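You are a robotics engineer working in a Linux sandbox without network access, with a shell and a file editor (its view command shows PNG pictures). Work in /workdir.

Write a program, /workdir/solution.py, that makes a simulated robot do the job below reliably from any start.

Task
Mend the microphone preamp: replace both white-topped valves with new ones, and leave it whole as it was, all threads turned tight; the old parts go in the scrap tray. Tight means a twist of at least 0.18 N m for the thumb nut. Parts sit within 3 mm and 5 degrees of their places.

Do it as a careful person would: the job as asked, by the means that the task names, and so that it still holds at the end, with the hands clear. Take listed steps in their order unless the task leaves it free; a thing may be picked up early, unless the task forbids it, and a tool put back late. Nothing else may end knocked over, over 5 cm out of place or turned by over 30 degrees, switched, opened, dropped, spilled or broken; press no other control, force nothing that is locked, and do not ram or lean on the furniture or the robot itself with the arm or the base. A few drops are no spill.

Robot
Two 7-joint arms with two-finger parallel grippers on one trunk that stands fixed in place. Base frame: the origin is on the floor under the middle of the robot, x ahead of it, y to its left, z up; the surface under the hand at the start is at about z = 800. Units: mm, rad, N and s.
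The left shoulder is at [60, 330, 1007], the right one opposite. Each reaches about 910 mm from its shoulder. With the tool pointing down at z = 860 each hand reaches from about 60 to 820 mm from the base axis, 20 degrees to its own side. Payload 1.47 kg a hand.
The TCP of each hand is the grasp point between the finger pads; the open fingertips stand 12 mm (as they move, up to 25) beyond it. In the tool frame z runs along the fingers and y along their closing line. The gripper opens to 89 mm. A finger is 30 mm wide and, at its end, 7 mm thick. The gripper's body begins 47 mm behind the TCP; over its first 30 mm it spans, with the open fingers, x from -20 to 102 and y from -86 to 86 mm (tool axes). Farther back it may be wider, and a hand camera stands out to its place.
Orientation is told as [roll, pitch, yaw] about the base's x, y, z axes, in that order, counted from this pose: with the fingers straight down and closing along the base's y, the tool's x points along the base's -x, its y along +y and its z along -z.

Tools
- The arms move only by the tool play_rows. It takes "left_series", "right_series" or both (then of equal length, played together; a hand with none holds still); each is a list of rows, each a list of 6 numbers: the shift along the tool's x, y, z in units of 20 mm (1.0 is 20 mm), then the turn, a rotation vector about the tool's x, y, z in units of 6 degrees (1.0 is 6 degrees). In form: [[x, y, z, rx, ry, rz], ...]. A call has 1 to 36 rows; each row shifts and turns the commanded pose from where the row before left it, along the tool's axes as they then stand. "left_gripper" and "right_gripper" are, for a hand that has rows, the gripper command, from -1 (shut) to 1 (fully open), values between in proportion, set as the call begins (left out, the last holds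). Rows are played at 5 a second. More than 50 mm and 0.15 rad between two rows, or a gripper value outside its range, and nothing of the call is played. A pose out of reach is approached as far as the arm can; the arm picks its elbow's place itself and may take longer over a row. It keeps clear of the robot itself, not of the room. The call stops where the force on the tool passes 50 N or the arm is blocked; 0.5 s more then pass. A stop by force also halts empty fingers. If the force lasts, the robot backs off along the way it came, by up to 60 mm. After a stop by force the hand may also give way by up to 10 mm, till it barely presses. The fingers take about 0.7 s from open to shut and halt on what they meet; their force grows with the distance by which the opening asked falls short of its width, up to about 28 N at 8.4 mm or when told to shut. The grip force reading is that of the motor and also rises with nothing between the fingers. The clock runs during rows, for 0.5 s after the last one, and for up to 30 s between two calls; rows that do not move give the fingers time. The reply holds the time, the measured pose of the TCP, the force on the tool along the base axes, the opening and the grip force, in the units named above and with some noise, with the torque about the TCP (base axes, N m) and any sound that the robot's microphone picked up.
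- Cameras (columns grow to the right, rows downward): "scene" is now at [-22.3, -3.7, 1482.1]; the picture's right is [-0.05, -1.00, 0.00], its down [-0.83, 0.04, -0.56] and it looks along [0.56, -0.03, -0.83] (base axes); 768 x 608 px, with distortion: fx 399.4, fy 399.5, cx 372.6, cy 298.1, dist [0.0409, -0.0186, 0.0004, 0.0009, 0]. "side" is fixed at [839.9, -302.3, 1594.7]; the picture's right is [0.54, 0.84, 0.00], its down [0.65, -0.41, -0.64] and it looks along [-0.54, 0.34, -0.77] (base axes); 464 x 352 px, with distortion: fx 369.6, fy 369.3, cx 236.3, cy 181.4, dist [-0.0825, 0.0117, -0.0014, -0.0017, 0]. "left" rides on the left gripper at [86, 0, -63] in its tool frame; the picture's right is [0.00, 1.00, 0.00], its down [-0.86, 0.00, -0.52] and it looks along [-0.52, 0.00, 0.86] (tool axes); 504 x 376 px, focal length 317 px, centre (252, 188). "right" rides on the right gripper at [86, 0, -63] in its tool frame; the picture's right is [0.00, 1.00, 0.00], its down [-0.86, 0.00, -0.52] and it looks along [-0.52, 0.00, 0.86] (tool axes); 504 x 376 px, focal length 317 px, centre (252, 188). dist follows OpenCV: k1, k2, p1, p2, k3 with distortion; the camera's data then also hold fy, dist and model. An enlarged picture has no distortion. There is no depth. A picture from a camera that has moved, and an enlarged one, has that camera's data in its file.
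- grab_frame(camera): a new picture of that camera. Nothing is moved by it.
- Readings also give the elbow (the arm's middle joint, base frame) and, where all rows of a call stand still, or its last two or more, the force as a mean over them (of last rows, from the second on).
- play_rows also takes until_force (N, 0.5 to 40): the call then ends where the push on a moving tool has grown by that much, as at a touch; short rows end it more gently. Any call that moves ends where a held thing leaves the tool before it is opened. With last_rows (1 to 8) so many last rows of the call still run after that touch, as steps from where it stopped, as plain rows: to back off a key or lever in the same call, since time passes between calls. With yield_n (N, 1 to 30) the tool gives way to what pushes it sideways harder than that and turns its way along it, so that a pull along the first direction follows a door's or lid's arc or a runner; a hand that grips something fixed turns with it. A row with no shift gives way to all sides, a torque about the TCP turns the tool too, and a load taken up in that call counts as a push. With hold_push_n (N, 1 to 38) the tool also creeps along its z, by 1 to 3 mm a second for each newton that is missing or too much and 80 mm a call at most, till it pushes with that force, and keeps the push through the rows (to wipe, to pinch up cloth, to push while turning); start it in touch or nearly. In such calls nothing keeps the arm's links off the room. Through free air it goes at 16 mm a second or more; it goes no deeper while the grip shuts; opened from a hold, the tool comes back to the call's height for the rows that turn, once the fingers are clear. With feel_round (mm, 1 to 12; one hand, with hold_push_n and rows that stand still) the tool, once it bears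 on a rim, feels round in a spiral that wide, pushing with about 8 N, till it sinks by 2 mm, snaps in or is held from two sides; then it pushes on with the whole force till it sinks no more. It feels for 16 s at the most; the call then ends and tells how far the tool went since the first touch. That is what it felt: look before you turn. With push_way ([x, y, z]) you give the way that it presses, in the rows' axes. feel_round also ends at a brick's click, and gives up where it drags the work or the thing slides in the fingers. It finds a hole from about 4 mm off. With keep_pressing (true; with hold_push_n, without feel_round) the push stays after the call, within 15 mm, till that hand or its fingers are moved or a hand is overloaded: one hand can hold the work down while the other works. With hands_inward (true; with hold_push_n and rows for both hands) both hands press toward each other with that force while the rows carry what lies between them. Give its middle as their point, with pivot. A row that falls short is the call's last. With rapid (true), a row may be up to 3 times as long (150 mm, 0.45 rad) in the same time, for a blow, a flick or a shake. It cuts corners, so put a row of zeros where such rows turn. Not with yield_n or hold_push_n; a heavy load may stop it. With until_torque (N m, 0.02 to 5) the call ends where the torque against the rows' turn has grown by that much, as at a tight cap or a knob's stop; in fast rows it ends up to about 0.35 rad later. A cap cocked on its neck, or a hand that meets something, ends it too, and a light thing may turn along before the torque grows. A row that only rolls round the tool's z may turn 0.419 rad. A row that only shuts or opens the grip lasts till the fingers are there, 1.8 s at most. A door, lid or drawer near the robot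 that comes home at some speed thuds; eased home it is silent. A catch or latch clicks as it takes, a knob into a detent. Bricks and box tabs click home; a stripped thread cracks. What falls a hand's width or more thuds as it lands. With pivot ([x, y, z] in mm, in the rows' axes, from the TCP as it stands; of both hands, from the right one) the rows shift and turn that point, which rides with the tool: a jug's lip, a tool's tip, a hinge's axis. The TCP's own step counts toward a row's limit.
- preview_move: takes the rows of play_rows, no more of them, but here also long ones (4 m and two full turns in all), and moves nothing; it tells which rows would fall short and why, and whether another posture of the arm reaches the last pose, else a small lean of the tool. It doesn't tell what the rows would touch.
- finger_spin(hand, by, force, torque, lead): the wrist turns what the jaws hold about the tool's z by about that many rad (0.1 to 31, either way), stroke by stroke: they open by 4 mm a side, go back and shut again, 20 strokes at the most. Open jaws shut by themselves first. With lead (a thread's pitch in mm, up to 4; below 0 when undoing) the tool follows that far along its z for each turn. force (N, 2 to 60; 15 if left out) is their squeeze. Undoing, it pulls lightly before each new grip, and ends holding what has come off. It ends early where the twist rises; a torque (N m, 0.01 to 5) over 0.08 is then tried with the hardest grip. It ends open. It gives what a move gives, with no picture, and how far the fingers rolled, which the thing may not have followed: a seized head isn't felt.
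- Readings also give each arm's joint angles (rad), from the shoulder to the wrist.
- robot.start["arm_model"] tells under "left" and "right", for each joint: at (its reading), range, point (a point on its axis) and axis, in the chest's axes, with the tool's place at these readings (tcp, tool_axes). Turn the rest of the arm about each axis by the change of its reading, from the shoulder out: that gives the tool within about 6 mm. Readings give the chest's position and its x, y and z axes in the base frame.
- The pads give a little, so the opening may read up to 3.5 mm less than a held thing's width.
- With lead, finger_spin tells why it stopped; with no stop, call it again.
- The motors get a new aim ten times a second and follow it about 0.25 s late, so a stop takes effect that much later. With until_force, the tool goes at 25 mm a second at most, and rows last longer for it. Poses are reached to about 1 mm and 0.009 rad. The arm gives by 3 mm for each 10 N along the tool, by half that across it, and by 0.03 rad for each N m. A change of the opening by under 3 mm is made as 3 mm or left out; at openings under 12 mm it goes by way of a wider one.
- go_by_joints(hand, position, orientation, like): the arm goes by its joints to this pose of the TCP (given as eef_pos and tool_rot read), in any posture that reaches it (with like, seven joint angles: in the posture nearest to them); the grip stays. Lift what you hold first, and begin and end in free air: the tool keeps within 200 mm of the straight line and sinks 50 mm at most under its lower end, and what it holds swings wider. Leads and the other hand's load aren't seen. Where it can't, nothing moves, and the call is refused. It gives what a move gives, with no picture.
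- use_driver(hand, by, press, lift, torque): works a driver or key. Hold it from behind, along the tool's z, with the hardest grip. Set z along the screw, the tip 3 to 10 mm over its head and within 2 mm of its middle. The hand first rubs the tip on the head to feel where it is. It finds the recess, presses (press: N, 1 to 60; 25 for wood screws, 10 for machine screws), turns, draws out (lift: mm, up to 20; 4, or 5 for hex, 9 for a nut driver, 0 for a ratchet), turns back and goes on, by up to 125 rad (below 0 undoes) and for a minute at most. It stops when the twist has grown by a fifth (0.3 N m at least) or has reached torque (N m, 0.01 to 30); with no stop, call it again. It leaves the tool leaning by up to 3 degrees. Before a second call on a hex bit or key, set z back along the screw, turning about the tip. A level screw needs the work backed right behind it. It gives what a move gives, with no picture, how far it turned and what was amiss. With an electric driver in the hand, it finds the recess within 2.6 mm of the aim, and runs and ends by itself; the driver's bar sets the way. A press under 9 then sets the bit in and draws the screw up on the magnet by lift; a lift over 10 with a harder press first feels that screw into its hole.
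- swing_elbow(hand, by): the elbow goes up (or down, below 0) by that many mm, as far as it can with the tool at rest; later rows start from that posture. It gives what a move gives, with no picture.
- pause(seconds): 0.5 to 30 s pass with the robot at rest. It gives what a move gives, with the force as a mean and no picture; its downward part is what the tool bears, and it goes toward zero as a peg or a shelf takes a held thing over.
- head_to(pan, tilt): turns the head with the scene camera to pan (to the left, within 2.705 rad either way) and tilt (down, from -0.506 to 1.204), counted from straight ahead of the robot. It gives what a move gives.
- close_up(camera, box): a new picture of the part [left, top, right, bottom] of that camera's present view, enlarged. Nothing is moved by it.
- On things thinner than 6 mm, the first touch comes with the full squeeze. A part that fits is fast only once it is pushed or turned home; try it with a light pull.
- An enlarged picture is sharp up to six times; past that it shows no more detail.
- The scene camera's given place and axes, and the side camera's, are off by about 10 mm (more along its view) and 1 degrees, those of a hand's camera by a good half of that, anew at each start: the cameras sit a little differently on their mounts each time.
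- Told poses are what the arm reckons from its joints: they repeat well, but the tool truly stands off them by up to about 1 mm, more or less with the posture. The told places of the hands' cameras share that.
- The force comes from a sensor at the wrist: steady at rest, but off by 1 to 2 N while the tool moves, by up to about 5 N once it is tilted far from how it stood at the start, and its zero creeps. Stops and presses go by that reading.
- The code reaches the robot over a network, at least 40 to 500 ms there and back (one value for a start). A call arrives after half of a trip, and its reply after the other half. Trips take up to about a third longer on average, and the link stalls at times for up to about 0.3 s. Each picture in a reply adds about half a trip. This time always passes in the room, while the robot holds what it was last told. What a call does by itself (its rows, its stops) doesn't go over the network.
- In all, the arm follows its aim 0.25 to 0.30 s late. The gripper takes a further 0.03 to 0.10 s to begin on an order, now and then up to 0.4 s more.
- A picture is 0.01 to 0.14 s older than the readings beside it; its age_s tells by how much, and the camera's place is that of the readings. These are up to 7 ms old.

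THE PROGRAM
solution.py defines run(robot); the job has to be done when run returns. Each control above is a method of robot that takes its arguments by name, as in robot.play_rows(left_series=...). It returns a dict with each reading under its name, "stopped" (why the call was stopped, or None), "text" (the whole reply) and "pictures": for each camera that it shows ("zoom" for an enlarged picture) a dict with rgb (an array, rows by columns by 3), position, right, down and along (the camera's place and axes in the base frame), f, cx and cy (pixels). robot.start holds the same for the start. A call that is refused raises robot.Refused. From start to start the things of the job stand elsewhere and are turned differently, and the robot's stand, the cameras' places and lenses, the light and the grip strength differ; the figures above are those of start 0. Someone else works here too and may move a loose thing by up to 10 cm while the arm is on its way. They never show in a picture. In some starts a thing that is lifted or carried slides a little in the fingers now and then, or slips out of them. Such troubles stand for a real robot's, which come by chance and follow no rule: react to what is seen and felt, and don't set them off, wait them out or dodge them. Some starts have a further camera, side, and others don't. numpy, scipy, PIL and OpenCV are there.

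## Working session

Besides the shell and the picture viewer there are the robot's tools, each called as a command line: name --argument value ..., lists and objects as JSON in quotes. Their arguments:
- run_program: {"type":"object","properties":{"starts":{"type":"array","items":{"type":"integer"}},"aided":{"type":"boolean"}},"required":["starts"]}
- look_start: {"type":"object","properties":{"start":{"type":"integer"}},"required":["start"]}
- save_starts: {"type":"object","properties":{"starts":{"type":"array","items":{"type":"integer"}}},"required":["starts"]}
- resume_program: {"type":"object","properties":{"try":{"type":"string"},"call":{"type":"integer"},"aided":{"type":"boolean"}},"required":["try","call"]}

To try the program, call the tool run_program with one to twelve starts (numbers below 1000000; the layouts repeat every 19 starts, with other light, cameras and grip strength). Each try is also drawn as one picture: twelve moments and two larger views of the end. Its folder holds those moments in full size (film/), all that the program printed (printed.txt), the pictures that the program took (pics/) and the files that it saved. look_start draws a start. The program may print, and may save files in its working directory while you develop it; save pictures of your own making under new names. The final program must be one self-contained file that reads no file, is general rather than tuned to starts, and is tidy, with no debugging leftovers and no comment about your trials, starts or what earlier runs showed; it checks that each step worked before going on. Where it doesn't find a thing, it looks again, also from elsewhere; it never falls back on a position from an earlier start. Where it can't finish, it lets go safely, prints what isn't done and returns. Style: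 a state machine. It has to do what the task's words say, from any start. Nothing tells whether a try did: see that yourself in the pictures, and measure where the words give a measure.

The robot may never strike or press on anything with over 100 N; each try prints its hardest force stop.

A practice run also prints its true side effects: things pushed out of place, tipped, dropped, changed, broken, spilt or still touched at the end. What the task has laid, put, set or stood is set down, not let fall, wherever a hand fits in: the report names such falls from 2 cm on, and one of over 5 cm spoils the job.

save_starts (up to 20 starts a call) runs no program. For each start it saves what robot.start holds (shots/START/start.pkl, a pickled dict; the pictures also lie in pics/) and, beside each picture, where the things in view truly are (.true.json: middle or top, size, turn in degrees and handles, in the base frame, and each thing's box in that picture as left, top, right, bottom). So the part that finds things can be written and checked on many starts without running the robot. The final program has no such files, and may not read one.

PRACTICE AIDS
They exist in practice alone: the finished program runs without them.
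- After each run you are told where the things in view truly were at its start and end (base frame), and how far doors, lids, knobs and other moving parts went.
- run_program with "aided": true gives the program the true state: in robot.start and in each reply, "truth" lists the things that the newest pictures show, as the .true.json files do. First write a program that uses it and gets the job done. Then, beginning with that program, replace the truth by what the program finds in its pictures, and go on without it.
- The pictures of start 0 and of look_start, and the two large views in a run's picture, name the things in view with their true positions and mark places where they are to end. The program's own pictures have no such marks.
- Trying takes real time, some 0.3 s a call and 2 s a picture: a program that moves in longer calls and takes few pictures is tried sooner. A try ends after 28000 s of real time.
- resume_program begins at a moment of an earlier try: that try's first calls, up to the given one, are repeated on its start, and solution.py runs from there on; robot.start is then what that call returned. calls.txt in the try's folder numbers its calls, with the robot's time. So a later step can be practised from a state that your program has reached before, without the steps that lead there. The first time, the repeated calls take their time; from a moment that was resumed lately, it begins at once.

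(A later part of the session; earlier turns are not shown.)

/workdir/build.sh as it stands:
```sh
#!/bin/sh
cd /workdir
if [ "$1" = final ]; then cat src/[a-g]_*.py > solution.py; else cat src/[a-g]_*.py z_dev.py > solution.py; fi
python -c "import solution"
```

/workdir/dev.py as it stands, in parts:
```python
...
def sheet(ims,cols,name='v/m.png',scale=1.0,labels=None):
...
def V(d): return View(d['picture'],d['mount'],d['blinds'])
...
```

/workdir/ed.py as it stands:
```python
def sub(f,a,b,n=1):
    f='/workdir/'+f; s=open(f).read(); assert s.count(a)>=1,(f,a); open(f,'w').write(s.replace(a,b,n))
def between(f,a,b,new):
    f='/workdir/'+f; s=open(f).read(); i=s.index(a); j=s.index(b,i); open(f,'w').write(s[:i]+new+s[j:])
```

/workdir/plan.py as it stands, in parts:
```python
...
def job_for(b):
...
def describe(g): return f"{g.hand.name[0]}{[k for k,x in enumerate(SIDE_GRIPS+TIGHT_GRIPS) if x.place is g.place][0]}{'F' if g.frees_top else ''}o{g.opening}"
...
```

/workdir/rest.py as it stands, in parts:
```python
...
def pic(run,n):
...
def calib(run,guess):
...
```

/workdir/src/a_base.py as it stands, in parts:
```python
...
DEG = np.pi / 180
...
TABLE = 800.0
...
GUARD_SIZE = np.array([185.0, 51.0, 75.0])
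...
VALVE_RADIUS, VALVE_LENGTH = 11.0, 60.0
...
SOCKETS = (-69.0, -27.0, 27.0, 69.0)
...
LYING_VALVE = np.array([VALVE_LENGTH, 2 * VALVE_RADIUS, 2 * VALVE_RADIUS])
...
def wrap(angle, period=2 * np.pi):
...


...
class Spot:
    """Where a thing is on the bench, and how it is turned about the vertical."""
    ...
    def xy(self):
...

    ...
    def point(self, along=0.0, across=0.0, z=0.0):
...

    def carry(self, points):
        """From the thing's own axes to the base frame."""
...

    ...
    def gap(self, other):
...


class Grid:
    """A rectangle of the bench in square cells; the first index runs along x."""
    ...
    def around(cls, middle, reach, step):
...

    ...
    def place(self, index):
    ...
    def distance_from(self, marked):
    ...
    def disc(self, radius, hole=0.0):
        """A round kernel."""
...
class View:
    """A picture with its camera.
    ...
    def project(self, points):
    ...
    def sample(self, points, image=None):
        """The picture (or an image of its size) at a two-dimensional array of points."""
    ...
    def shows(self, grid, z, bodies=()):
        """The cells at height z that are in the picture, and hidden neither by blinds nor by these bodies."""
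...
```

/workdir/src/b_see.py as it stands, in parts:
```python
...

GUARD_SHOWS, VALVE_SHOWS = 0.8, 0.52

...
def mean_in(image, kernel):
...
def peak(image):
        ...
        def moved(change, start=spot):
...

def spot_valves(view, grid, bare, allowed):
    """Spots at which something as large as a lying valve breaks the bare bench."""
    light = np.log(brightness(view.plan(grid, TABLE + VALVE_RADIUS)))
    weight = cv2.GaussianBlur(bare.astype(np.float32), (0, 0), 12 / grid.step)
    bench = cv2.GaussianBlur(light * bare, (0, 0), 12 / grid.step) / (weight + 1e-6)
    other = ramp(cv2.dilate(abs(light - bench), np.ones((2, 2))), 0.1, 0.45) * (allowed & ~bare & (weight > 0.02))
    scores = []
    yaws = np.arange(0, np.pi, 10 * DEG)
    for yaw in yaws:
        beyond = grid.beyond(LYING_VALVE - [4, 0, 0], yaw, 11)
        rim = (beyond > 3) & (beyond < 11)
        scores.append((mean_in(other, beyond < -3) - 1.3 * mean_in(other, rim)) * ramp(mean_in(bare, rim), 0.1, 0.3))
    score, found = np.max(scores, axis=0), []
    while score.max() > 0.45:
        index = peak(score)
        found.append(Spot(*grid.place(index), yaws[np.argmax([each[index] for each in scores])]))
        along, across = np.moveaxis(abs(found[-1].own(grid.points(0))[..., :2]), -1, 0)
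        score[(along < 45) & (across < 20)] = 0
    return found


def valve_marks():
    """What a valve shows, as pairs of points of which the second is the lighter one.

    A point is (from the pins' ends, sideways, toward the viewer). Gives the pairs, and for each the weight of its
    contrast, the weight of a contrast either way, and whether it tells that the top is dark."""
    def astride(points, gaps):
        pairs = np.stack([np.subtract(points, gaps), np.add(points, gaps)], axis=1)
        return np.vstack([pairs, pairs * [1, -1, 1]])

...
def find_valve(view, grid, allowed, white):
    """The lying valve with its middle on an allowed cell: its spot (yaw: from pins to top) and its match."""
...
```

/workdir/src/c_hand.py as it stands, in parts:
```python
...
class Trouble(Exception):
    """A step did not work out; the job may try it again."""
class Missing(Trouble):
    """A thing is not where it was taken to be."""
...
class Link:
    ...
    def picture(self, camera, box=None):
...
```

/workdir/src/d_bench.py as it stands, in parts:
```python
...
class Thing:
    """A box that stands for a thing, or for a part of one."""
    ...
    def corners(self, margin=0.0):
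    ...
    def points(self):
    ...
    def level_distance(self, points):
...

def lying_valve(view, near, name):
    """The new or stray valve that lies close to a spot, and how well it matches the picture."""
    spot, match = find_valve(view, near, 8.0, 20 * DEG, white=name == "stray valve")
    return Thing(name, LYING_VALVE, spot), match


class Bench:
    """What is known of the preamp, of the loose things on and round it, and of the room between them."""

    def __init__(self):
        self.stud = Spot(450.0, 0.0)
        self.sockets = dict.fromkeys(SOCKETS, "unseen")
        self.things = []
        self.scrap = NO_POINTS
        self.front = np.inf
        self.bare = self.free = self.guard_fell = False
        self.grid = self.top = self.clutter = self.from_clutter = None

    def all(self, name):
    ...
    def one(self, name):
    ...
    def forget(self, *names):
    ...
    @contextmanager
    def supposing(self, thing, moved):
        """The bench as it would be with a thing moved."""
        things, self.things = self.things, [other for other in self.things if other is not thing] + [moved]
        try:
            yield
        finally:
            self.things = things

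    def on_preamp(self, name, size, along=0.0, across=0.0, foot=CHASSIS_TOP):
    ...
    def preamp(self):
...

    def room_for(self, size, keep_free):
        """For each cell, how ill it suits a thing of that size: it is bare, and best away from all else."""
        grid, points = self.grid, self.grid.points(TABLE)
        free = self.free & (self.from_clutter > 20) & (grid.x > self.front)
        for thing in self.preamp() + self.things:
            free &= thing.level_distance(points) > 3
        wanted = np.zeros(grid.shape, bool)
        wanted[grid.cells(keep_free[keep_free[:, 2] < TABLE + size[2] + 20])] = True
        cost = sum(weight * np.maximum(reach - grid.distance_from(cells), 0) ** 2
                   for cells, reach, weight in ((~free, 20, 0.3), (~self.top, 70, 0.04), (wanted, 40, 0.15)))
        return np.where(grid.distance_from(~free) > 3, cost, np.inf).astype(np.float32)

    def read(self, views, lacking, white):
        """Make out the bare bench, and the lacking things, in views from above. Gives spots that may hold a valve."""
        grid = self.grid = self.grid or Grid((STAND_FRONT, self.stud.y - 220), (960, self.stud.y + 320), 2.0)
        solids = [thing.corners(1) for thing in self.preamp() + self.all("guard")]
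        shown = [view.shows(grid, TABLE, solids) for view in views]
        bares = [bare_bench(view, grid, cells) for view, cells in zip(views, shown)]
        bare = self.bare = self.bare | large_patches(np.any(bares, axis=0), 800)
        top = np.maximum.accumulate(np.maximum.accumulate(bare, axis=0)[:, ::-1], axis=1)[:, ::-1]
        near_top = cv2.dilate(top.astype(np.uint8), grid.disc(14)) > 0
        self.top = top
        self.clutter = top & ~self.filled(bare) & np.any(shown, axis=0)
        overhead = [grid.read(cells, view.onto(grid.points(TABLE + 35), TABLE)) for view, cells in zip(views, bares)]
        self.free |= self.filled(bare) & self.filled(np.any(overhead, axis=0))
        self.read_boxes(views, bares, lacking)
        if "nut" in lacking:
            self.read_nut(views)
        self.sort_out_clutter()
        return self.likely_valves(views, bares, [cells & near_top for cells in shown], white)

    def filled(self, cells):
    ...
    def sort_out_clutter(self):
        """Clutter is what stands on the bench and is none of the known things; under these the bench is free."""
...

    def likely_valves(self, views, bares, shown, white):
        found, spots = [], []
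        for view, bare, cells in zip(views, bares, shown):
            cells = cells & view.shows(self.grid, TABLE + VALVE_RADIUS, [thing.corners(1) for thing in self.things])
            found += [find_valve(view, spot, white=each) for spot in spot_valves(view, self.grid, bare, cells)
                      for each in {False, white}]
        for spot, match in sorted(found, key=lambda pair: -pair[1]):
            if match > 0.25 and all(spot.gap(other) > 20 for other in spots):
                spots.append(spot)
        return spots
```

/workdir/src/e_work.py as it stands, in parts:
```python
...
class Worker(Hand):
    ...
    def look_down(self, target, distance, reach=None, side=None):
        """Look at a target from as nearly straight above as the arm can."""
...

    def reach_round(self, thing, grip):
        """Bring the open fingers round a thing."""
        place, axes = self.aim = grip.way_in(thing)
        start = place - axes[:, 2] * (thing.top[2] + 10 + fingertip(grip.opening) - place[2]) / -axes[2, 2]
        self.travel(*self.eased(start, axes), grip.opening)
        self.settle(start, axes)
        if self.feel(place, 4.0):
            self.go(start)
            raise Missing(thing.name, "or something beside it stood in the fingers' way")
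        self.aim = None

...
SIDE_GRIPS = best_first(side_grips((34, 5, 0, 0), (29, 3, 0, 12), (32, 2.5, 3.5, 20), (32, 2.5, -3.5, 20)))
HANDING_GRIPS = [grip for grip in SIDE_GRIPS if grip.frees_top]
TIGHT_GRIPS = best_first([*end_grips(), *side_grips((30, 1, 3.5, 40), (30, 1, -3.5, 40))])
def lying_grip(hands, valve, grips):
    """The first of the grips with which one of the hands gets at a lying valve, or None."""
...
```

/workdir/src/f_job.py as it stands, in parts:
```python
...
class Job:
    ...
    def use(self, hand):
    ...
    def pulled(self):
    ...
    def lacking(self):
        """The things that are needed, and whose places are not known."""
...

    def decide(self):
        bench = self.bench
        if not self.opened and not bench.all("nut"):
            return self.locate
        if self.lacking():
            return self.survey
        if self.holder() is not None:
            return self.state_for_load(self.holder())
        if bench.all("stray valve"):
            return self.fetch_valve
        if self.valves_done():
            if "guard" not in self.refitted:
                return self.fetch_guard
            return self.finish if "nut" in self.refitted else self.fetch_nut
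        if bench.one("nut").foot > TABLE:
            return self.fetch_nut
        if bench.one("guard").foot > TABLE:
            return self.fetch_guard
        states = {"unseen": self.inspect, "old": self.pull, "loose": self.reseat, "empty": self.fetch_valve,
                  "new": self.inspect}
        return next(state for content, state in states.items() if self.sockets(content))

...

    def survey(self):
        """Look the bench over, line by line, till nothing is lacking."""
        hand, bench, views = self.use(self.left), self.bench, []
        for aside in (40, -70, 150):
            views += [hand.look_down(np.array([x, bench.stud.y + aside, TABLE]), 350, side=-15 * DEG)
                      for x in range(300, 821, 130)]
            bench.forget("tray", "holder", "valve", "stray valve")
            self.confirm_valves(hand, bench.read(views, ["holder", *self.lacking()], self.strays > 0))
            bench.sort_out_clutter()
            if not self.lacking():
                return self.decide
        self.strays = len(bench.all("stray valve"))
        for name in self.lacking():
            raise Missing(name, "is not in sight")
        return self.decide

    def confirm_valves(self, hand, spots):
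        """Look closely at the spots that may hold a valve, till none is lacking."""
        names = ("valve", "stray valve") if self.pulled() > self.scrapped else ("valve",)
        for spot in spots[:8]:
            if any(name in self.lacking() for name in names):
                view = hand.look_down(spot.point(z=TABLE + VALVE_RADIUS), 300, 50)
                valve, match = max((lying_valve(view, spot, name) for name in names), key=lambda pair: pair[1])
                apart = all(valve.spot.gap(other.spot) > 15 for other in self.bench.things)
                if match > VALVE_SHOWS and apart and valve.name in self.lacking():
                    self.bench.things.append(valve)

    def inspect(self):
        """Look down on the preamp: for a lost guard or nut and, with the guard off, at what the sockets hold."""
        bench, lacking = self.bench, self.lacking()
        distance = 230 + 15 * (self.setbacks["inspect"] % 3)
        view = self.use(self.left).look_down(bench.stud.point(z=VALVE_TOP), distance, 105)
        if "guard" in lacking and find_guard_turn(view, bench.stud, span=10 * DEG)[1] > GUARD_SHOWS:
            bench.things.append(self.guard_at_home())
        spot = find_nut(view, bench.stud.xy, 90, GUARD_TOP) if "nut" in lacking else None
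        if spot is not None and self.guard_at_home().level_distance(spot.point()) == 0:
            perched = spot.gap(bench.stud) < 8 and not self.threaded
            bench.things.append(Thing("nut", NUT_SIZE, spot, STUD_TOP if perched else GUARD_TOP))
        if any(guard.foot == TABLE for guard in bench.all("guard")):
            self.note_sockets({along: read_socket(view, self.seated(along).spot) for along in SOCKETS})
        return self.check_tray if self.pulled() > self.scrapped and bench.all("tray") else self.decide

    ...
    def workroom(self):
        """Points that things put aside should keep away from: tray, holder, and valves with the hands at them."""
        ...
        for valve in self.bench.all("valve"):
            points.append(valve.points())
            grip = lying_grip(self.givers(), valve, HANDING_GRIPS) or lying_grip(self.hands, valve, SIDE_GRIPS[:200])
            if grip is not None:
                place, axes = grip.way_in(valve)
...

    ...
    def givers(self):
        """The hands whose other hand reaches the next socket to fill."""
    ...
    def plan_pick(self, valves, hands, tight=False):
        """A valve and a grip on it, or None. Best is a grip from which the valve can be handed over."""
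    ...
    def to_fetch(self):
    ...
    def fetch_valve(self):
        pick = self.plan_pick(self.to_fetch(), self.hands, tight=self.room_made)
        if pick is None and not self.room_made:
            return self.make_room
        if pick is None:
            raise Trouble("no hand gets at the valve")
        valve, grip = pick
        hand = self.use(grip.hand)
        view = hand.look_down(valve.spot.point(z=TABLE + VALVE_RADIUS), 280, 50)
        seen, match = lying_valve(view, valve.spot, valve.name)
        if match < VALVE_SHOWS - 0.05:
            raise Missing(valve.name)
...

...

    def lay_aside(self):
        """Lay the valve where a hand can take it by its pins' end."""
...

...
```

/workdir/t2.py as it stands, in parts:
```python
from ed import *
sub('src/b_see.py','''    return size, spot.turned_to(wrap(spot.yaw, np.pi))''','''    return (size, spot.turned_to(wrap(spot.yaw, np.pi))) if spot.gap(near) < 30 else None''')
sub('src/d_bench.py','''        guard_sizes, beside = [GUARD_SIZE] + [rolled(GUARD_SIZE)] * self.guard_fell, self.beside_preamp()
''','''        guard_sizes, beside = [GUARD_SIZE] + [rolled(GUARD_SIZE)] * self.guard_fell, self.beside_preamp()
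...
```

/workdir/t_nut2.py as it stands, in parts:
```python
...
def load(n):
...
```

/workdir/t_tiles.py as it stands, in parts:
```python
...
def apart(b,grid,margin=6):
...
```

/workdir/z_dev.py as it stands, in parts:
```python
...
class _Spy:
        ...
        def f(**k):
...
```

View /workdir/v/m.png

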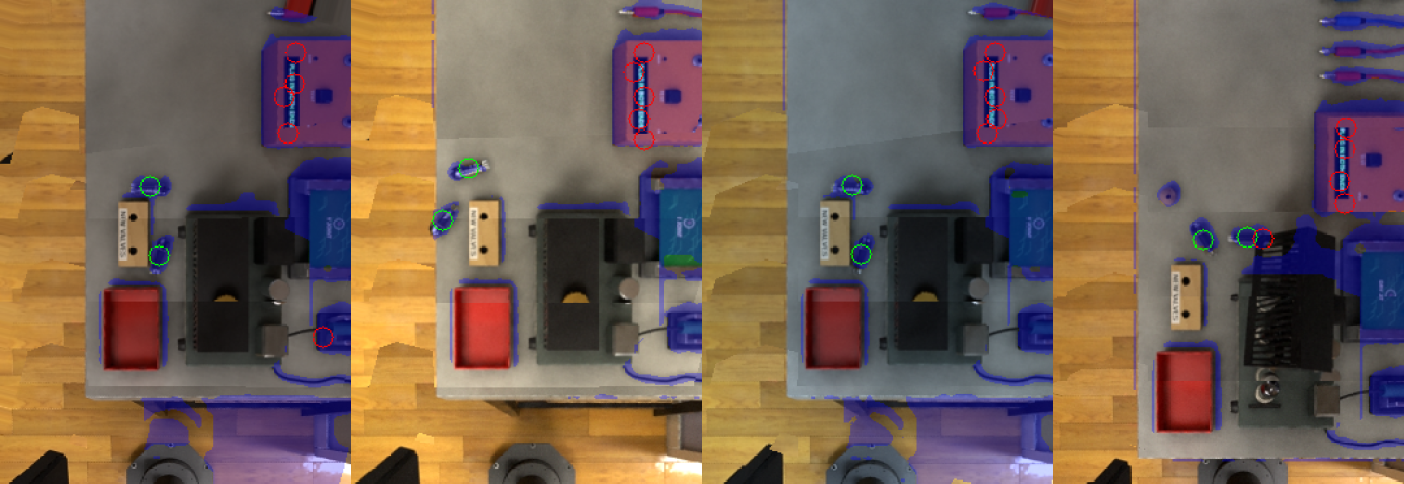

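```bash
cd /workdir; cat > e1.py <<'EOF'
from ed import *
between('src/b_see.py','def spot_valves(','def valve_marks(','')
sub('src/b_see.py','GUARD_SHOWS, VALVE_SHOWS = 0.8, 0.52','GUARD_SHOWS, VALVE_SHOWS = 0.8, 0.58')
between('src/d_bench.py','def lying_valve(','class Bench:','')
sub('src/d_bench.py','''    def room_for(self''','''    def apart(self, grid, margin, but=None):
        """The cells that lie clear of the preamp, and of all things but one."""
        return np.all([thing.level_distance(grid.points(TABLE)) > margin for thing in self.preamp() + self.things
                       if thing is not but], axis=0)

    def room_for(self''')
sub('src/d_bench.py','''        grid, points = self.grid, self.grid.points(TABLE)
        free = self.free & (self.from_clutter > 20) & (grid.x > self.front)
        for thing in self.preamp() + self.things:
            free &= thing.level_distance(points) > 3
''','''        grid = self.grid
        free = self.free & (self.from_clutter > 20) & (grid.x > self.front) & self.apart(grid, 3)
''')
between('src/d_bench.py','    def read(self, views','        grid = self.grid = self.grid or','''    def read(self, views, lacking):
        """Make out the bare bench, and the lacking boxes and nut, in views from above."""
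''')
between('src/d_bench.py','        top = np.maximum.accumulate','        overhead =','''        self.top = np.maximum.accumulate(np.maximum.accumulate(bare, axis=0)[:, ::-1], axis=1)[:, ::-1]
        self.covered = ~self.filled(np.any(bares, axis=0))
        self.clutter = self.top & ~self.filled(bare) & np.any(shown, axis=0)
''')
sub('src/d_bench.py','        return self.likely_valves(views, bares, [cells & near_top for cells in shown], white)\n','')
sub('src/d_bench.py','self.grid = self.top = self.clutter = self.from_clutter = None','self.grid = self.top = self.covered = self.clutter = self.from_clutter = None')
s=open('src/d_bench.py').read()
s=s[:s.index('    def likely_valves(')]+'''    def likely_valves(self, views, names):
        """The spots at which what covers the bench looks most like a valve by one of these names, the best first."""
        grid, solids = self.grid, [thing.corners(1) for thing in self.preamp() + self.things]
        shown = {view: view.shows(grid, TABLE + VALVE_RADIUS, solids) for view in views}
        cells = (self.top & (mean_in(self.covered & self.apart(grid, 3), grid.disc(6)) > 0.7)
                 & (grid.distance_from(self.free) < 22) & np.any(list(shown.values()), axis=0))
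        found, spots, unsearched = [], [], cells.copy()
        while unsearched.any():
            middle = grid.place(peak(mean_in(unsearched, np.ones((21, 21))) * unsearched))
            within = abs(grid.points(0)[..., :2] - middle).max(axis=-1) < 22
            view = min(views, key=lambda view: np.linalg.norm(view.origin[:2] - middle)
                       - 500 * shown[view][within & cells].mean())
            tile = Grid.around(middle, 22, 1.4)
            found.append(best_valve(view, tile, grid.read(cells, tile.points(0)), names))
            unsearched &= ~within
        for valve, _ in sorted(found, key=lambda pair: -pair[1]):
            if all(valve.spot.gap(other) > 20 for other in spots):
                spots.append(valve.spot)
        return spots
'''
open('src/d_bench.py','w').write(s)
sub('src/d_bench.py','class Bench:','''def best_valve(view, grid, allowed, names):
    """The new or stray valve with its middle on an allowed cell, and how well it matches the picture."""
    matches = {name: find_valve(view, grid, allowed, white=name == "stray valve") for name in names}
    name = max(names, key=lambda name: matches[name][1])
    return Thing(name, LYING_VALVE, matches[name][0]), matches[name][1]


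class Bench:''')
sub('src/e_work.py','    def reach_round(','''    def sight_valve(self, near, names, but=None):
        """Look closely for a valve near a spot, clear of all things but one. Gives it, and how well it matches."""
        grid = Grid.around(near.xy, 28, 1.4)
        view = self.look_down(near.point(z=TABLE + VALVE_RADIUS), 290, 60)
        return best_valve(view, grid, self.bench.apart(grid, 4, but), names)

    def reach_round(''')
between('src/f_job.py','    def survey(self):','    def inspect(self):','''    def survey(self):
        """Look the bench over, line by line, till nothing is lacking; each time from slightly other places."""
        hand, bench, views, tried = self.use(self.left), self.bench, [], []
        shift = 25 * wrap(self.setbacks["survey"], 3)
        for aside in (40, -70, 150):
            views += [hand.look_down(np.array([x + shift, bench.stud.y + aside + shift, TABLE]), 350, side=-15 * DEG)
                      for x in range(300, 821, 130)]
            bench.forget("tray", "holder")
            bench.read(views, ["holder", *self.lacking()])
            if bench.all("tray"):
                self.find_valves(hand, views, tried)
            bench.sort_out_clutter()
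            if not self.lacking():
                return self.decide
        self.strays = len(bench.all("stray valve"))
        for name in self.lacking():
            raise Missing(name, "is not in sight")
        return self.decide

    def find_valves(self, hand, views, tried):
        """Look closely at spots that may hold a valve and have not been tried, till no valve is lacking."""
        names = ("valve", "stray valve") if self.pulled() > self.scrapped else ("valve",)
        spots = [spot for spot in self.bench.likely_valves(views, names) if all(spot.gap(old) > 15 for old in tried)]
        for spot in spots[:6]:
            if any(name in self.lacking() for name in names):
                tried.append(spot)
                valve, match = hand.sight_valve(spot, names)
                if match > VALVE_SHOWS and valve.name in self.lacking():
                    self.bench.things.append(valve)

''')
sub('src/f_job.py','''        hand, bench, views, tried = self.use(self.left), self.bench, [], []
''','''        hand, bench, views, tried = self.use(self.left), self.bench, [], []
        bench.forget("valve", "stray valve")
''')
sub('src/f_job.py','''        view = hand.look_down(valve.spot.point(z=TABLE + VALVE_RADIUS), 280, 50)
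        seen, match = lying_valve(view, valve.spot, valve.name)
''','''        seen, match = hand.sight_valve(valve.spot, [valve.name], valve)
''')
EOF
python e1.py; ./build.sh; python - <<'EOF'
from rest import *
for r in ('045_start132','045_start134'):
    print(r,[(n,k[0]) for n,k in names(r) if k!='scene'][15:90])
EOF
cat runs/045_start134/printed.txt | head -20;  cat runs/045_start132/printed.txt | head -5
```

```text
045_start132 [(60, 'z'), (65, 'z'), (66, 'z'), (70, 'l'), (74, 'l'), (77, 'l'), (81, 'l'), (84, 'l'), (88, 'z'), (91, 'z'), (95, 'z'), (149, 'z'), (162, 'l'), (175, 'l'), (193, 'r'), (217, 'l'), (220, 'z'), (258, 'z'), (304, 'z'), (325, 'z'), (330, 'z'), (333, 'l'), (336, 'l'), (340, 'l'), (343, 'l'), (346, 'l'), (349, 'z'), (351, 'z'), (368, 'z'), (371, 'l'), (374, 'l'), (377, 'l'), (380, 'l'), (383, 'l'), (386, 'z'), (390, 'z'), (392, 'z'), (395, 'z'), (398, 'z'), (401, 'z'), (403, 'z'), (407, 'z'), (410, 'l'), (413, 'l'), (416, 'l'), (419, 'l'), (422, 'l'), (425, 'z'), (428, 'z'), (430, 'z'), (434, 'z'), (437, 'z'), (441, 'z'), (445, 'z'), (448, 'z'), (452, 'l'), (455, 'l'), (458, 'l'), (461, 'l'), (464, 'l'), (468, 'z'), (471, 'z'), (473, 'z'), (477, 'z'), (480, 'z'), (483, 'z'), (486, 'z'), (489, 'z'), (494, 'z'), (497, 'l'), (500, 'l'), (503, 'l'), (506, 'l'), (510, 'l'), (513, 'z')]
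045_start134 [(62, 'z'), (67, 'z'), (68, 'z'), (72, 'l'), (76, 'l'), (79, 'l'), (83, 'l'), (86, 'l'), (91, 'z'), (95, 'z'), (98, 'z'), (142, 'z'), (173, 'z'), (186, 'l'), (199, 'l'), (211, 'l'), (221, 'l'), (225, 'z'), (243, 'z'), (246, 'l'), (249, 'l'), (252, 'l'), (255, 'l'), (259, 'l'), (262, 'z'), (265, 'z'), (268, 'z'), (271, 'z'), (273, 'z'), (277, 'z'), (280, 'z'), (283, 'z'), (286, 'l'), (289, 'l'), (292, 'l'), (295, 'l'), (297, 'l'), (301, 'z'), (304, 'z'), (317, 'l'), (321, 'l'), (324, 'l'), (327, 'l'), (330, 'l'), (333, 'z'), (336, 'z'), (339, 'z'), (343, 'z'), (346, 'z'), (349, 'z'), (352, 'z'), (355, 'z'), (359, 'l'), (362, 'l'), (365, 'l'), (369, 'l'), (371, 'l'), (374, 'z'), (377, 'z'), (380, 'z'), (417, 'z')]
fetch_guard: the guard slipped from the fingers
lay_aside: the valve slipped from the fingers
fetch_valve: no hand gets at the valve
fetch_valve: no hand gets at the valve
fetch_valve: no hand gets at the valve
fetch_valve: no hand gets at the valve
fetch_valve: no hand gets at the valve
fetch_valve: no hand gets at the valve
fetch_valve: no hand gets at the valve
fetch_valve: no hand gets at the valve
fetch_valve: no hand gets at the valve
fetch_valve: no hand gets at the valve
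fetch_valve: no hand gets at the valve
Not done: the new valves are not both in their sockets; the guard is not back on; the thumb nut is not back on and tight.
fetch_valve: the valve is not where it was
fetch_valve: the valve was not between the fingers
survey: the valve is not in sight
survey: the valve is not in sight
survey: the valve is not in sight
```

```bash
cd /workdir; cat > t_rank.py <<'EOF'
from rest import *
import time
def bench_of(run,g,first,later):
    c=calib(run,g); b=Bench(); b.stud=c['stud']; b.things=[b.on_preamp('guard',GUARD_SIZE)]
    W=[View(pic(run,n),c['left']) for n in first]; b.read(W,['holder','tray'])
    t0=time.time(); sp=b.likely_valves(W,['valve']); print(run,'first',[s.xy.round() for s in sp[:3]],len(sp),round(time.time()-t0))
    b.things+=[Thing('valve',LYING_VALVE,s) for s in sp[:2]]; b.sort_out_clutter(); b.things=[]
    b.sockets=dict(zip(SOCKETS,('sound','empty','sound','empty')))
    W=[View(pic(run,n),c['left']) for n in later]; b.read(W,['holder','tray','guard','nut']); print([(t.name,t.spot.xy.round()) for t in b.things])
    t0=time.time(); sp=b.likely_valves(W,['valve']); print(run,'later',[s.xy.round() for s in sp[:6]],len(sp),round(time.time()-t0))
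    return b,c,sp
if __name__=='__main__':
    bench_of('045_start132',(525,-102),(70,74,77,81,84),(371,374,377,380,383))
    print([(n,k[0]) for n,k in names('045_start134') if k!='scene'][90:])
    print(os.popen('grep -c . runs/045_start134/calls.txt').read())
EOF
python t_rank.py
cat > t.py <<'EOF'
from dev import *
import time
def one(f):
    vs=pickle.load(open(f,'rb')); S=[d for d in vs if d['state']=='survey']
    if len(S)<5: return ''
    b=Bench(); b.stud=Spot(*S[0]['stud']); b.things=[b.on_preamp('guard',GUARD_SIZE)]; W=[V(d) for d in S if d['target'] is None][:5]
    b.read(W,['holder','tray']); t0=time.time(); sp=b.likely_valves(W,['valve'])
    T={tuple(np.rint(t['centre'][:2])) for d in S[:5] for t in d['truth'] or [] if 'topped' in t['name'] and 'centre' in t and t['centre'][2]<830}
    return f"{f[5:17]} {time.time()-t0:.0f}s n{len(sp)} "+''.join('*' if any(np.linalg.norm(s.xy-t)<12 for t in T) else '.' for s in sp[:7])
from multiprocessing import Pool
F=[f for f in sorted(glob.glob('runs/0[234]*/views.pkl')) if f[5:8] in('028','031','032','039','040','044','046')]
print(' | '.join(r for r in Pool(2).imap(one,F) if r))
EOF
OMP_NUM_THREADS=1 timeout 500 python t.py
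```

```text
045_start132 first [array([555.,  60.]), array([657.,  -4.]), array([ 386., -269.])] 37 10
[('tray', array([407.,  21.])), ('holder', array([585.,   0.])), ('guard', array([ 768., -115.])), ('nut', array([377., -80.]))]
045_start132 later [array([664., -65.]), array([352.,  75.]), array([ 387., -270.]), array([ 414., -266.]), array([ 659., -104.]), array([ 423., -309.])] 39 9
[]
417

028_start80/ 12s n42 **..... | 028_start81/ 14s n50 **..... | 028_start83/ 13s n46 **..... | 028_start88/ 14s n51 **..... | 028_start90/ 10s n39 **..... | 028_start91/ 12s n49 **..... | 028_start92/ 12s n46 *.*.... | 028_start93/ 13s n48 **..... | 028_start94/ 12s n48 **..... | 028_start95/ 14s n52 **..... | 028_start96/ 12s n47 **..... | 028_start97/ 9s n34 **..... | 031_start88/ 11s n48 **..... | 032_start88/ 17s n62 **..... | 039_start112 13s n50 **..... | 039_start113 13s n48 **..... | 039_start114 12s n47 **..... | 039_start115 12s n50 **..... | 039_start116 10s n48 **..... | 039_start117 11s n41 **..... | 039_start118 12s n47 **..... | 039_start119 11s n38 **..... | 039_start120 10s n38 **..... | 039_start121 13s n54 **..... | 044_start122 10s n42 **..... | 044_start123 13s n55 **..... | 044_start124 11s n40 **..... | 044_start125 9s n42 **..... | 044_start126 12s n50 **..... | 044_start127 11s n42 **..... | 046_start132 10s n35 **..... | 046_start133 13s n49 **..... | 046_start134 13s n51 **.....
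```

```bash
cd /workdir; cat > e1.py <<'EOF'
from ed import *
sub('src/f_job.py','''        if pick is None and not self.room_made:
            return self.make_room
        if pick is None:
            raise Trouble("no hand gets at the valve")
''','''        if pick is None:
            return self.clear_way if self.room_made else self.make_room
''')
sub('src/f_job.py','''    def lay_aside(self):''','''    def clear_way(self):
        """Put the nut or the guard elsewhere, if that lets the fingers at a valve."""
        for name, fetch in (("nut", self.fetch_nut), ("guard", self.fetch_guard)):
            with self.bench.supposing(self.bench.one(name)):
                if self.plan_pick(self.to_fetch(), self.hands, tight=True) is not None:
                    return fetch
        self.room_made = False
        raise Missing(self.to_fetch()[0].name, "is out of the hands' reach")

    def lay_aside(self):''')
sub('src/d_bench.py','''    def supposing(self, thing, moved):
        """The bench as it would be with a thing moved."""
        things, self.things = self.things, [other for other in self.things if other is not thing] + [moved]''','''    def supposing(self, thing, *moved):
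        """The bench as it would be with a thing moved, or gone."""
        things, self.things = self.things, [*(other for other in self.things if other is not thing), *moved]''')
between('src/f_job.py','            if bench.all("tray"):\n                self.find_valves','            bench.sort_out_clutter()','''            if bench.all("tray") and self.lacks_valves():
                self.find_valves(hand, views, tried)
''')
sub('src/f_job.py','            if any(name in self.lacking() for name in names):\n','            if self.lacks_valves():\n')
sub('src/f_job.py','    def decide(self):','''    def lacks_valves(self):
        return any(name in self.lacking() for name in ("valve", "stray valve"))

    def decide(self):''')
sub('src/f_job.py','''            grip = lying_grip(self.givers(), valve, HANDING_GRIPS) or lying_grip(self.hands, valve, SIDE_GRIPS[:200])
''','''            grip = (lying_grip(self.givers(), valve, HANDING_GRIPS)
                    or lying_grip(self.hands, valve, SIDE_GRIPS[:200] + TIGHT_GRIPS))
''')
EOF
python e1.py; ./build.sh; cat > t.py <<'EOF'
from t_rank import *
from plan import job_for,describe
for later in ((317,321,324,327,330),(359,362,365,369,371)):
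    b,c,sp=bench_of('045_start134',(515,-94),(72,76,79,83,86),later)
b,c,sp=bench_of('045_start134',(515,-94),(72,76,79,83,86),(317,321,324,327,330))
for n in (374,377,380,417):
    v=View(pic('045_start134',n),c['left']); g=Grid.around(aim(v,811),28,1.4); t,q=best_valve(v,g,b.apart(g,4),['valve']); print(n,t.spot,q)
    if q>0.58 and all(t.spot.gap(o.spot)>15 for o in b.things): b.things.append(t)
b.sort_out_clutter(); j=job_for(b); j.room_made=True
for v in b.all('valve'):
    p=j.plan_pick([v],j.hands,True); print(v.spot, p and describe(p[1]))
    with b.supposing(b.one('guard')):
        p=j.plan_pick([v],j.hands,True); print(' without guard', p and describe(p[1]))
pickle.dump(b,open('b134.pkl','wb'))
EOF
python t.py; tail -30 runs/045_start134/calls.txt | cut -c1-150; grep -n "^ *35[0-9]\|^ *34[5-9]" runs/045_start134/calls.txt | cut -c1-160
```

```text
045_start134 first [array([567., -21.]), array([669.,  -6.]), array([ 878., -227.])] 53 14
[('tray', array([456.,  20.])), ('holder', array([624.,  21.])), ('guard', array([728., -73.])), ('nut', array([696.,  53.]))]
045_start134 later [array([567., -21.]), array([659., -95.]), array([ 880., -228.]), array([ 333., -256.]), array([338., -44.]), array([ 638., -133.])] 56 15
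045_start134 first [array([567., -21.]), array([669.,  -6.]), array([ 878., -227.])] 53 14
[('tray', array([456.,  21.])), ('holder', array([624.,  27.])), ('guard', array([740., -80.])), ('nut', array([696.,  52.]))]
045_start134 later [array([567., -21.]), array([661., -96.]), array([ 886., -217.]), array([ 764., -193.]), array([ 335., -112.]), array([ 645., -130.])] 59 17
045_start134 first [array([567., -21.]), array([669.,  -6.]), array([ 878., -227.])] 53 13
[('tray', array([456.,  20.])), ('holder', array([624.,  21.])), ('guard', array([728., -73.])), ('nut', array([696.,  53.]))]
045_start134 later [array([567., -21.]), array([659., -95.]), array([ 880., -228.]), array([ 333., -256.]), array([338., -44.]), array([ 638., -133.])] 56 14
374 Spot(x=np.float64(567.0409968791591), y=np.float64(-20.582689627367024), yaw=np.float64(-0.32109028963936836)) 0.8388769030570984
377 Spot(x=np.float64(801.5076008207029), y=np.float64(-208.72716688619363), yaw=np.float64(0.3286247881994635)) 0.5282399654388428
380 Spot(x=np.float64(595.2613047838331), y=np.float64(-41.24064088761875), yaw=np.float64(2.2242347596381578)) 0.41695427894592285
417 Spot(x=np.float64(447.3095424058763), y=np.float64(-131.99467994178593), yaw=np.float64(1.1073181608483171)) 0.0
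Spot(x=np.float64(567.0409968791591), y=np.float64(-20.582689627367024), yaw=np.float64(-0.32109028963936836)) l16Fo29
 without guard l16Fo29
388 975.7 s play_rows
389 976.9 s play_rows
390 978.7 s play_rows
391 980.3 s play_rows
392 982.9 s play_rows
393 984.2 s play_rows
394 986.1 s play_rows
395 987.7 s play_rows
396 990.4 s play_rows
397 991.6 s play_rows
398 993.6 s play_rows
399 995.3 s play_rows
400 997.9 s play_rows
401 999.2 s play_rows
402 1001.0 s play_rows
403 1002.7 s play_rows
404 1004.5 s play_rows
405 1005.8 s play_rows
406 1007.6 s play_rows
407 1010.5 s play_rows
408 1012.9 s play_rows
409 1014.5 s play_rows
410 1016.2 s play_rows
411 1019.7 s play_rows
412 1021.5 s play_rows
413 1025.1 s play_rows
414 1027.0 s play_rows
415 1046.2 s play_rows
416 1048.2 s play_rows
417 1049.4 s go_by_joints
345:345 888.1 s play_rows
346:346 889.9 s play_rows
347:347 892.3 s play_rows
348:348 894.5 s play_rows
349:349 896.6 s play_rows
350:350 898.1 s swing_elbow
351:351 899.4 s play_rows
352:352 900.6 s play_rows
353:353 903.1 s play_rows
354:354 905.2 s play_rows
355:355 907.8 s play_rows
356:356 909.6 s play_rows
357:357 911.0 s swing_elbow
358:358 913.4 s play_rows
359:359 914.7 s play_rows
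```

```bash
cd /workdir; cat > t.py <<'EOF'
from t_rank import *
from plan import job_for,describe
b=pickle.load(open('b134.pkl','rb')); c=calib('045_start134',(515,-94)); ims=[]
for n,k in names('045_start134'):
    if k=='zoom' and n>255:
        v=View(pic('045_start134',n),c['left']); a=aim(v,811)
        if np.linalg.norm(a[:2]-(659,-95))<40:
            g=Grid.around(a,28,1.4); t,q=best_valve(v,g,b.apart(g,4),['valve']); print(n,a,t.spot.xy,t.spot.yaw/DEG,q); ims.append(v.rgb*1.5); last=t if q>.58 else last
b.things=[t for t in b.things if t.name!='valve']+[last]
b.sort_out_clutter(); j=job_for(b); j.room_made=True
for v in b.all('valve'):
    p=j.plan_pick([v],j.hands,True); print(v.spot, p and describe(p[1]))
    with b.supposing(b.one('guard')):
        p=j.plan_pick([v],j.hands,True); print(' without guard', p and describe(p[1]))
        p=j.plan_pick([v],j.hands,False); print(' without guard', p and describe(p[1]))
print(b.one('guard'),b.stud)
ims+=[pic('045_start134',n)['rgb']*1.5 for n in (324,327,365,369)]
sheet(ims,4,scale=0.7); pickle.dump(b,open('b134.pkl','wb'))
EOF
python t.py
```

```text
349 [656.69 -71.73 811.  ] [659.17 -95.24] 68.68102839335725 0.823840320110321
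Spot(x=np.float64(659.1701055972028), y=np.float64(-95.24450916596109), yaw=np.float64(1.1987100791197953)) None
 without guard l1931o32
 without guard l1931o32
Thing(name='guard', size=array([185.,  51.,  75.]), spot=Spot(x=np.float64(728.0512314090911), y=np.float64(-72.9460441567379), yaw=np.float64(1.0511299045628668)), foot=800.0) Spot(x=np.float64(515.4591161021851), y=np.float64(-94.17002460538853), yaw=np.float64(-0.0034906585039864435))
```

View /workdir/v/m.png

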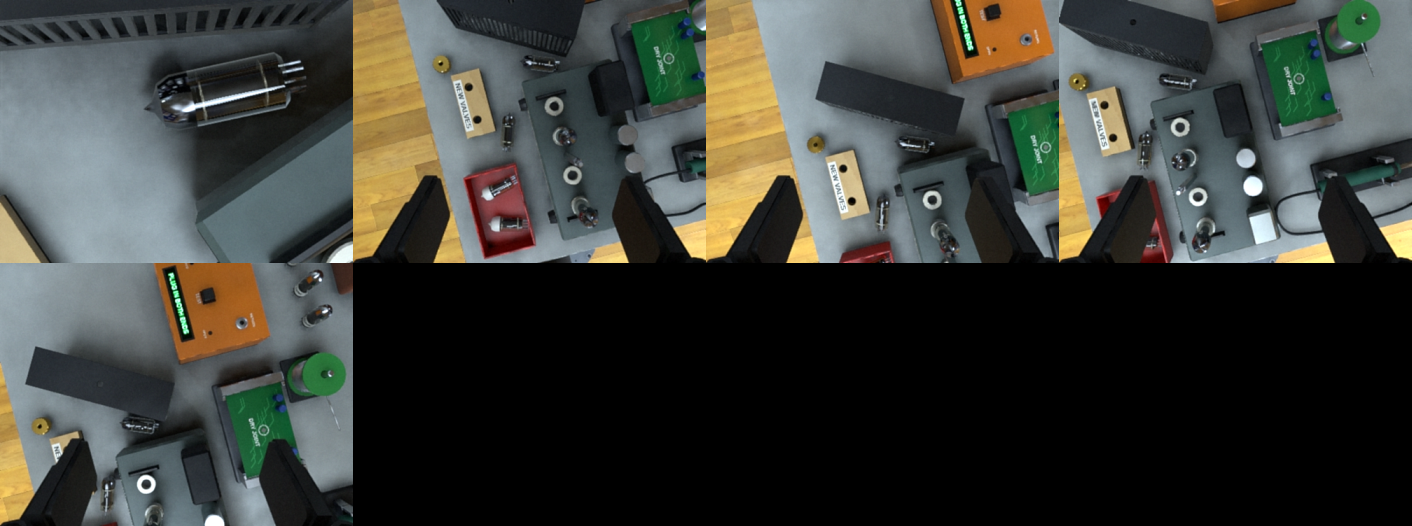

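```bash
cd /workdir; cat > t.py <<'EOF'
from rest import *
vs=views('044_start123'); S=[d for d in vs if d['state']=='survey' and d['target'] is None][:5]; I=[d for d in vs if d['state']=='inspect']
st=Spot(*S[0]['stud']); print(st,[V(d).origin for d in S+I])
g=Grid((-125,-110),(125,50),0.5); P=lambda z: st.carry(g.points(z))
W=[V(d) for d in S[:4]+I[:1]]
ims=[]
for z in (852,880,890,900,910):
    a=np.mean([v.sample(P(z)) for v in W[1:4]],0)*1.6; a=np.ascontiguousarray(np.clip(a,0,255).astype(np.uint8))
    for u in range(-120,121,20): cv2.line(a,(0,int((u+125)*2)),(12,int((u+125)*2)),(255,255,0),1); cv2.putText(a,str(u),(14,int((u+125)*2)+4),0,0.3,(255,255,0))
    for w in range(-100,41,20): cv2.line(a,(int((w+110)*2),490),(int((w+110)*2),499),(255,255,0),1)
    ims.append(a)
sheet(ims,5,labels=[852,880,890,900,910])
EOF
python t.py; python - <<'EOF'
import json,glob
f=sorted(glob.glob('/workdir/shots/19/**/*.true.json',recursive=True))[0]
T=json.load(open(f)); T=T if isinstance(T,list) else T.get('things',T)
for t in T: print({k:v for k,v in t.items() if k not in('box',)})
EOF
```

```text
Spot(x=np.float64(514.8813782926065), y=np.float64(-44.11239835934684), yaw=np.float64(-0.0069813170079751075)) [array([ 302.28,   -1.43, 1148.25]), array([ 431.69,   -1.53, 1148.66]), array([ 562.39,   -1.33, 1148.66]), array([ 691.79,   -1.63, 1147.66]), array([ 812.78,    2.47, 1147.95]), array([ 517.5 ,  -42.01, 1142.57]), array([ 518.1 ,  -42.01, 1142.57])]
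{'name': 'microphone preamp', 'centre': [387.0, -68.0, 869.0], 'size': [230.0, 141.0, 138.0], 'yaw': -180.0, 'tilt': 0, 'foot_top_z': [800.0, 938.0]}
{'name': 'valve guard', 'centre': [387.0, -44.0, 889.0], 'size': [185.0, 51.0, 75.0], 'yaw': -180.0, 'tilt': 0, 'foot_top_z': [852.0, 927.0]}
{'name': 'silver-topped valve', 'centre': [485.0, 115.0, 811.0], 'size': [22.0, 22.0, 60.0], 'yaw': 18.0, 'tilt': 90, 'foot_top_z': [800.0, 822.0]}
{'name': 'silver-topped valve', 'centre': [657.0, 7.0, 811.0], 'size': [22.0, 22.0, 60.0], 'yaw': -14.0, 'tilt': 90, 'foot_top_z': [800.0, 822.0]}
{'name': 'silver-topped valve', 'centre': [318.0, -44.0, 884.0], 'size': [22.0, 22.0, 60.0], 'yaw': -180.0, 'tilt': 0, 'foot_top_z': [854.0, 914.0]}
{'name': 'thumb nut', 'centre': [387.0, -44.0, 934.0], 'size': [27.0, 27.0, 15.0], 'yaw': -180.0, 'tilt': 0, 'foot_top_z': [927.0, 942.0]}
{'name': 'white-topped valve', 'centre': [360.0, -44.0, 884.0], 'size': [22.0, 22.0, 60.0], 'yaw': -180.0, 'tilt': 0, 'foot_top_z': [854.0, 914.0]}
{'name': 'scrap tray', 'top': [355.0, 70.0, 803.0], 'size': [115.0, 70.0], 'yaw': 180.0}
{'name': 'soldering iron', 'centre': [352.0, -302.0, 841.0], 'size': [183.0, 18.0, 18.0], 'yaw': -90.0, 'tilt': 15, 'foot_top_z': [830.0, 852.0]}
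{'name': 'circuit board', 'centre': [510.0, -220.0, 850.0], 'size': [120.0, 80.0, 16.0], 'yaw': 180.0, 'tilt': 0, 'foot_top_z': [842.0, 858.0]}
{'name': 'soldering iron cord', 'centre': [297.0, -270.0, 809.0], 'corners': [[339.0, -155.0, 817.0], [284.0, -154.0, 802.0], [325.0, -462.0, 815.0], [325.0, -462.0, 815.0]], 'top_z': 845.0}
{'name': 'soldering iron rest', 'centre': [350.0, -300.0, 825.0], 'size': [170.0, 60.0, 50.0], 'yaw': -90.0, 'tilt': 0, 'foot_top_z': [800.0, 850.0]}
{'name': 'circuit board holder', 'centre': [510.0, -220.0, 823.0], 'size': [160.0, 100.0, 47.0], 'yaw': 180.0, 'tilt': 0, 'foot_top_z': [800.0, 847.0]}
{'name': 'scrap tray', 'centre': [355.0, 70.0, 815.0], 'size': [125.0, 80.0, 30.0], 'yaw': 180.0, 'tilt': 0, 'foot_top_z': [800.0, 830.0]}
{'name': 'solder wire reel', 'centre': [540.0, -318.0, 831.0], 'size': [60.0, 110.0, 46.0], 'yaw': -90.0, 'tilt': 0, 'foot_top_z': [808.0, 854.0]}
{'name': 'tip temperature knob', 'centre': [352.0, -451.0, 846.0], 'handles': [[352.0, -445.0, 846.0]], 'moves': 'turns', 'axis': [0.0, -1.0, 0.0], 'pivot': [352.0, -460.0, 846.0], 'now': 0.0, 'shut_open': [0.0, 270.0]}
```

View /workdir/v/m.png

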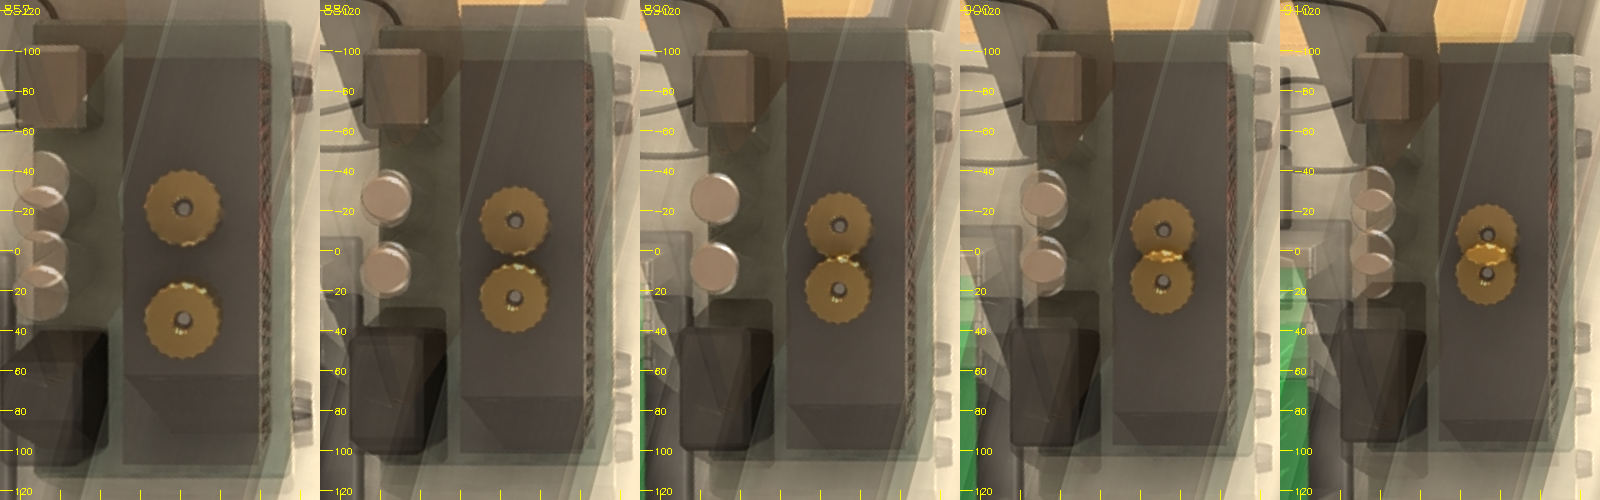

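```bash
cd /workdir; cat > t.py <<'EOF'
from rest import *
run='045_start132'; c=calib(run,(525,-102)); b=Bench(); b.stud=c['stud']
parts=[b.on_preamp('t',(58,41,46),68,-67.5),b.on_preamp('c',(25,25,36),-26,-73),b.on_preamp('c',(25,25,36),9,-73),b.on_preamp('g',(36,29,32),-81,-70.5),b.preamp()[0]]
ims=[]
for n in (374,377,380,413,416,419,455,458):
    v=View(pic(run,n),c['left']); K=4; im=np.ascontiguousarray(np.clip(cv2.resize(v.rgb,None,fx=K,fy=K,interpolation=cv2.INTER_CUBIC)*1.7,0,255).astype(np.uint8))
    for t in parts:
        P=(v.project(t.corners())+0.5)*K-0.5
        for i,j in itertools.combinations(range(8),2):
            if bin(i^j).count('1')==1: cv2.line(im,tuple(P[i].astype(int).tolist()),tuple(P[j].astype(int).tolist()),(255,0,255),1)
    m=((v.project(b.stud.point(0,-45,870))+0.5)*K).astype(int); im=np.pad(im,((600,600),(600,600),(0,0))); ims.append(im[m[1]+100:m[1]+1100,m[0]+270:m[0]+930])
sheet(ims,4,scale=0.58)
EOF
python t.py
```

```text
(no output)
```

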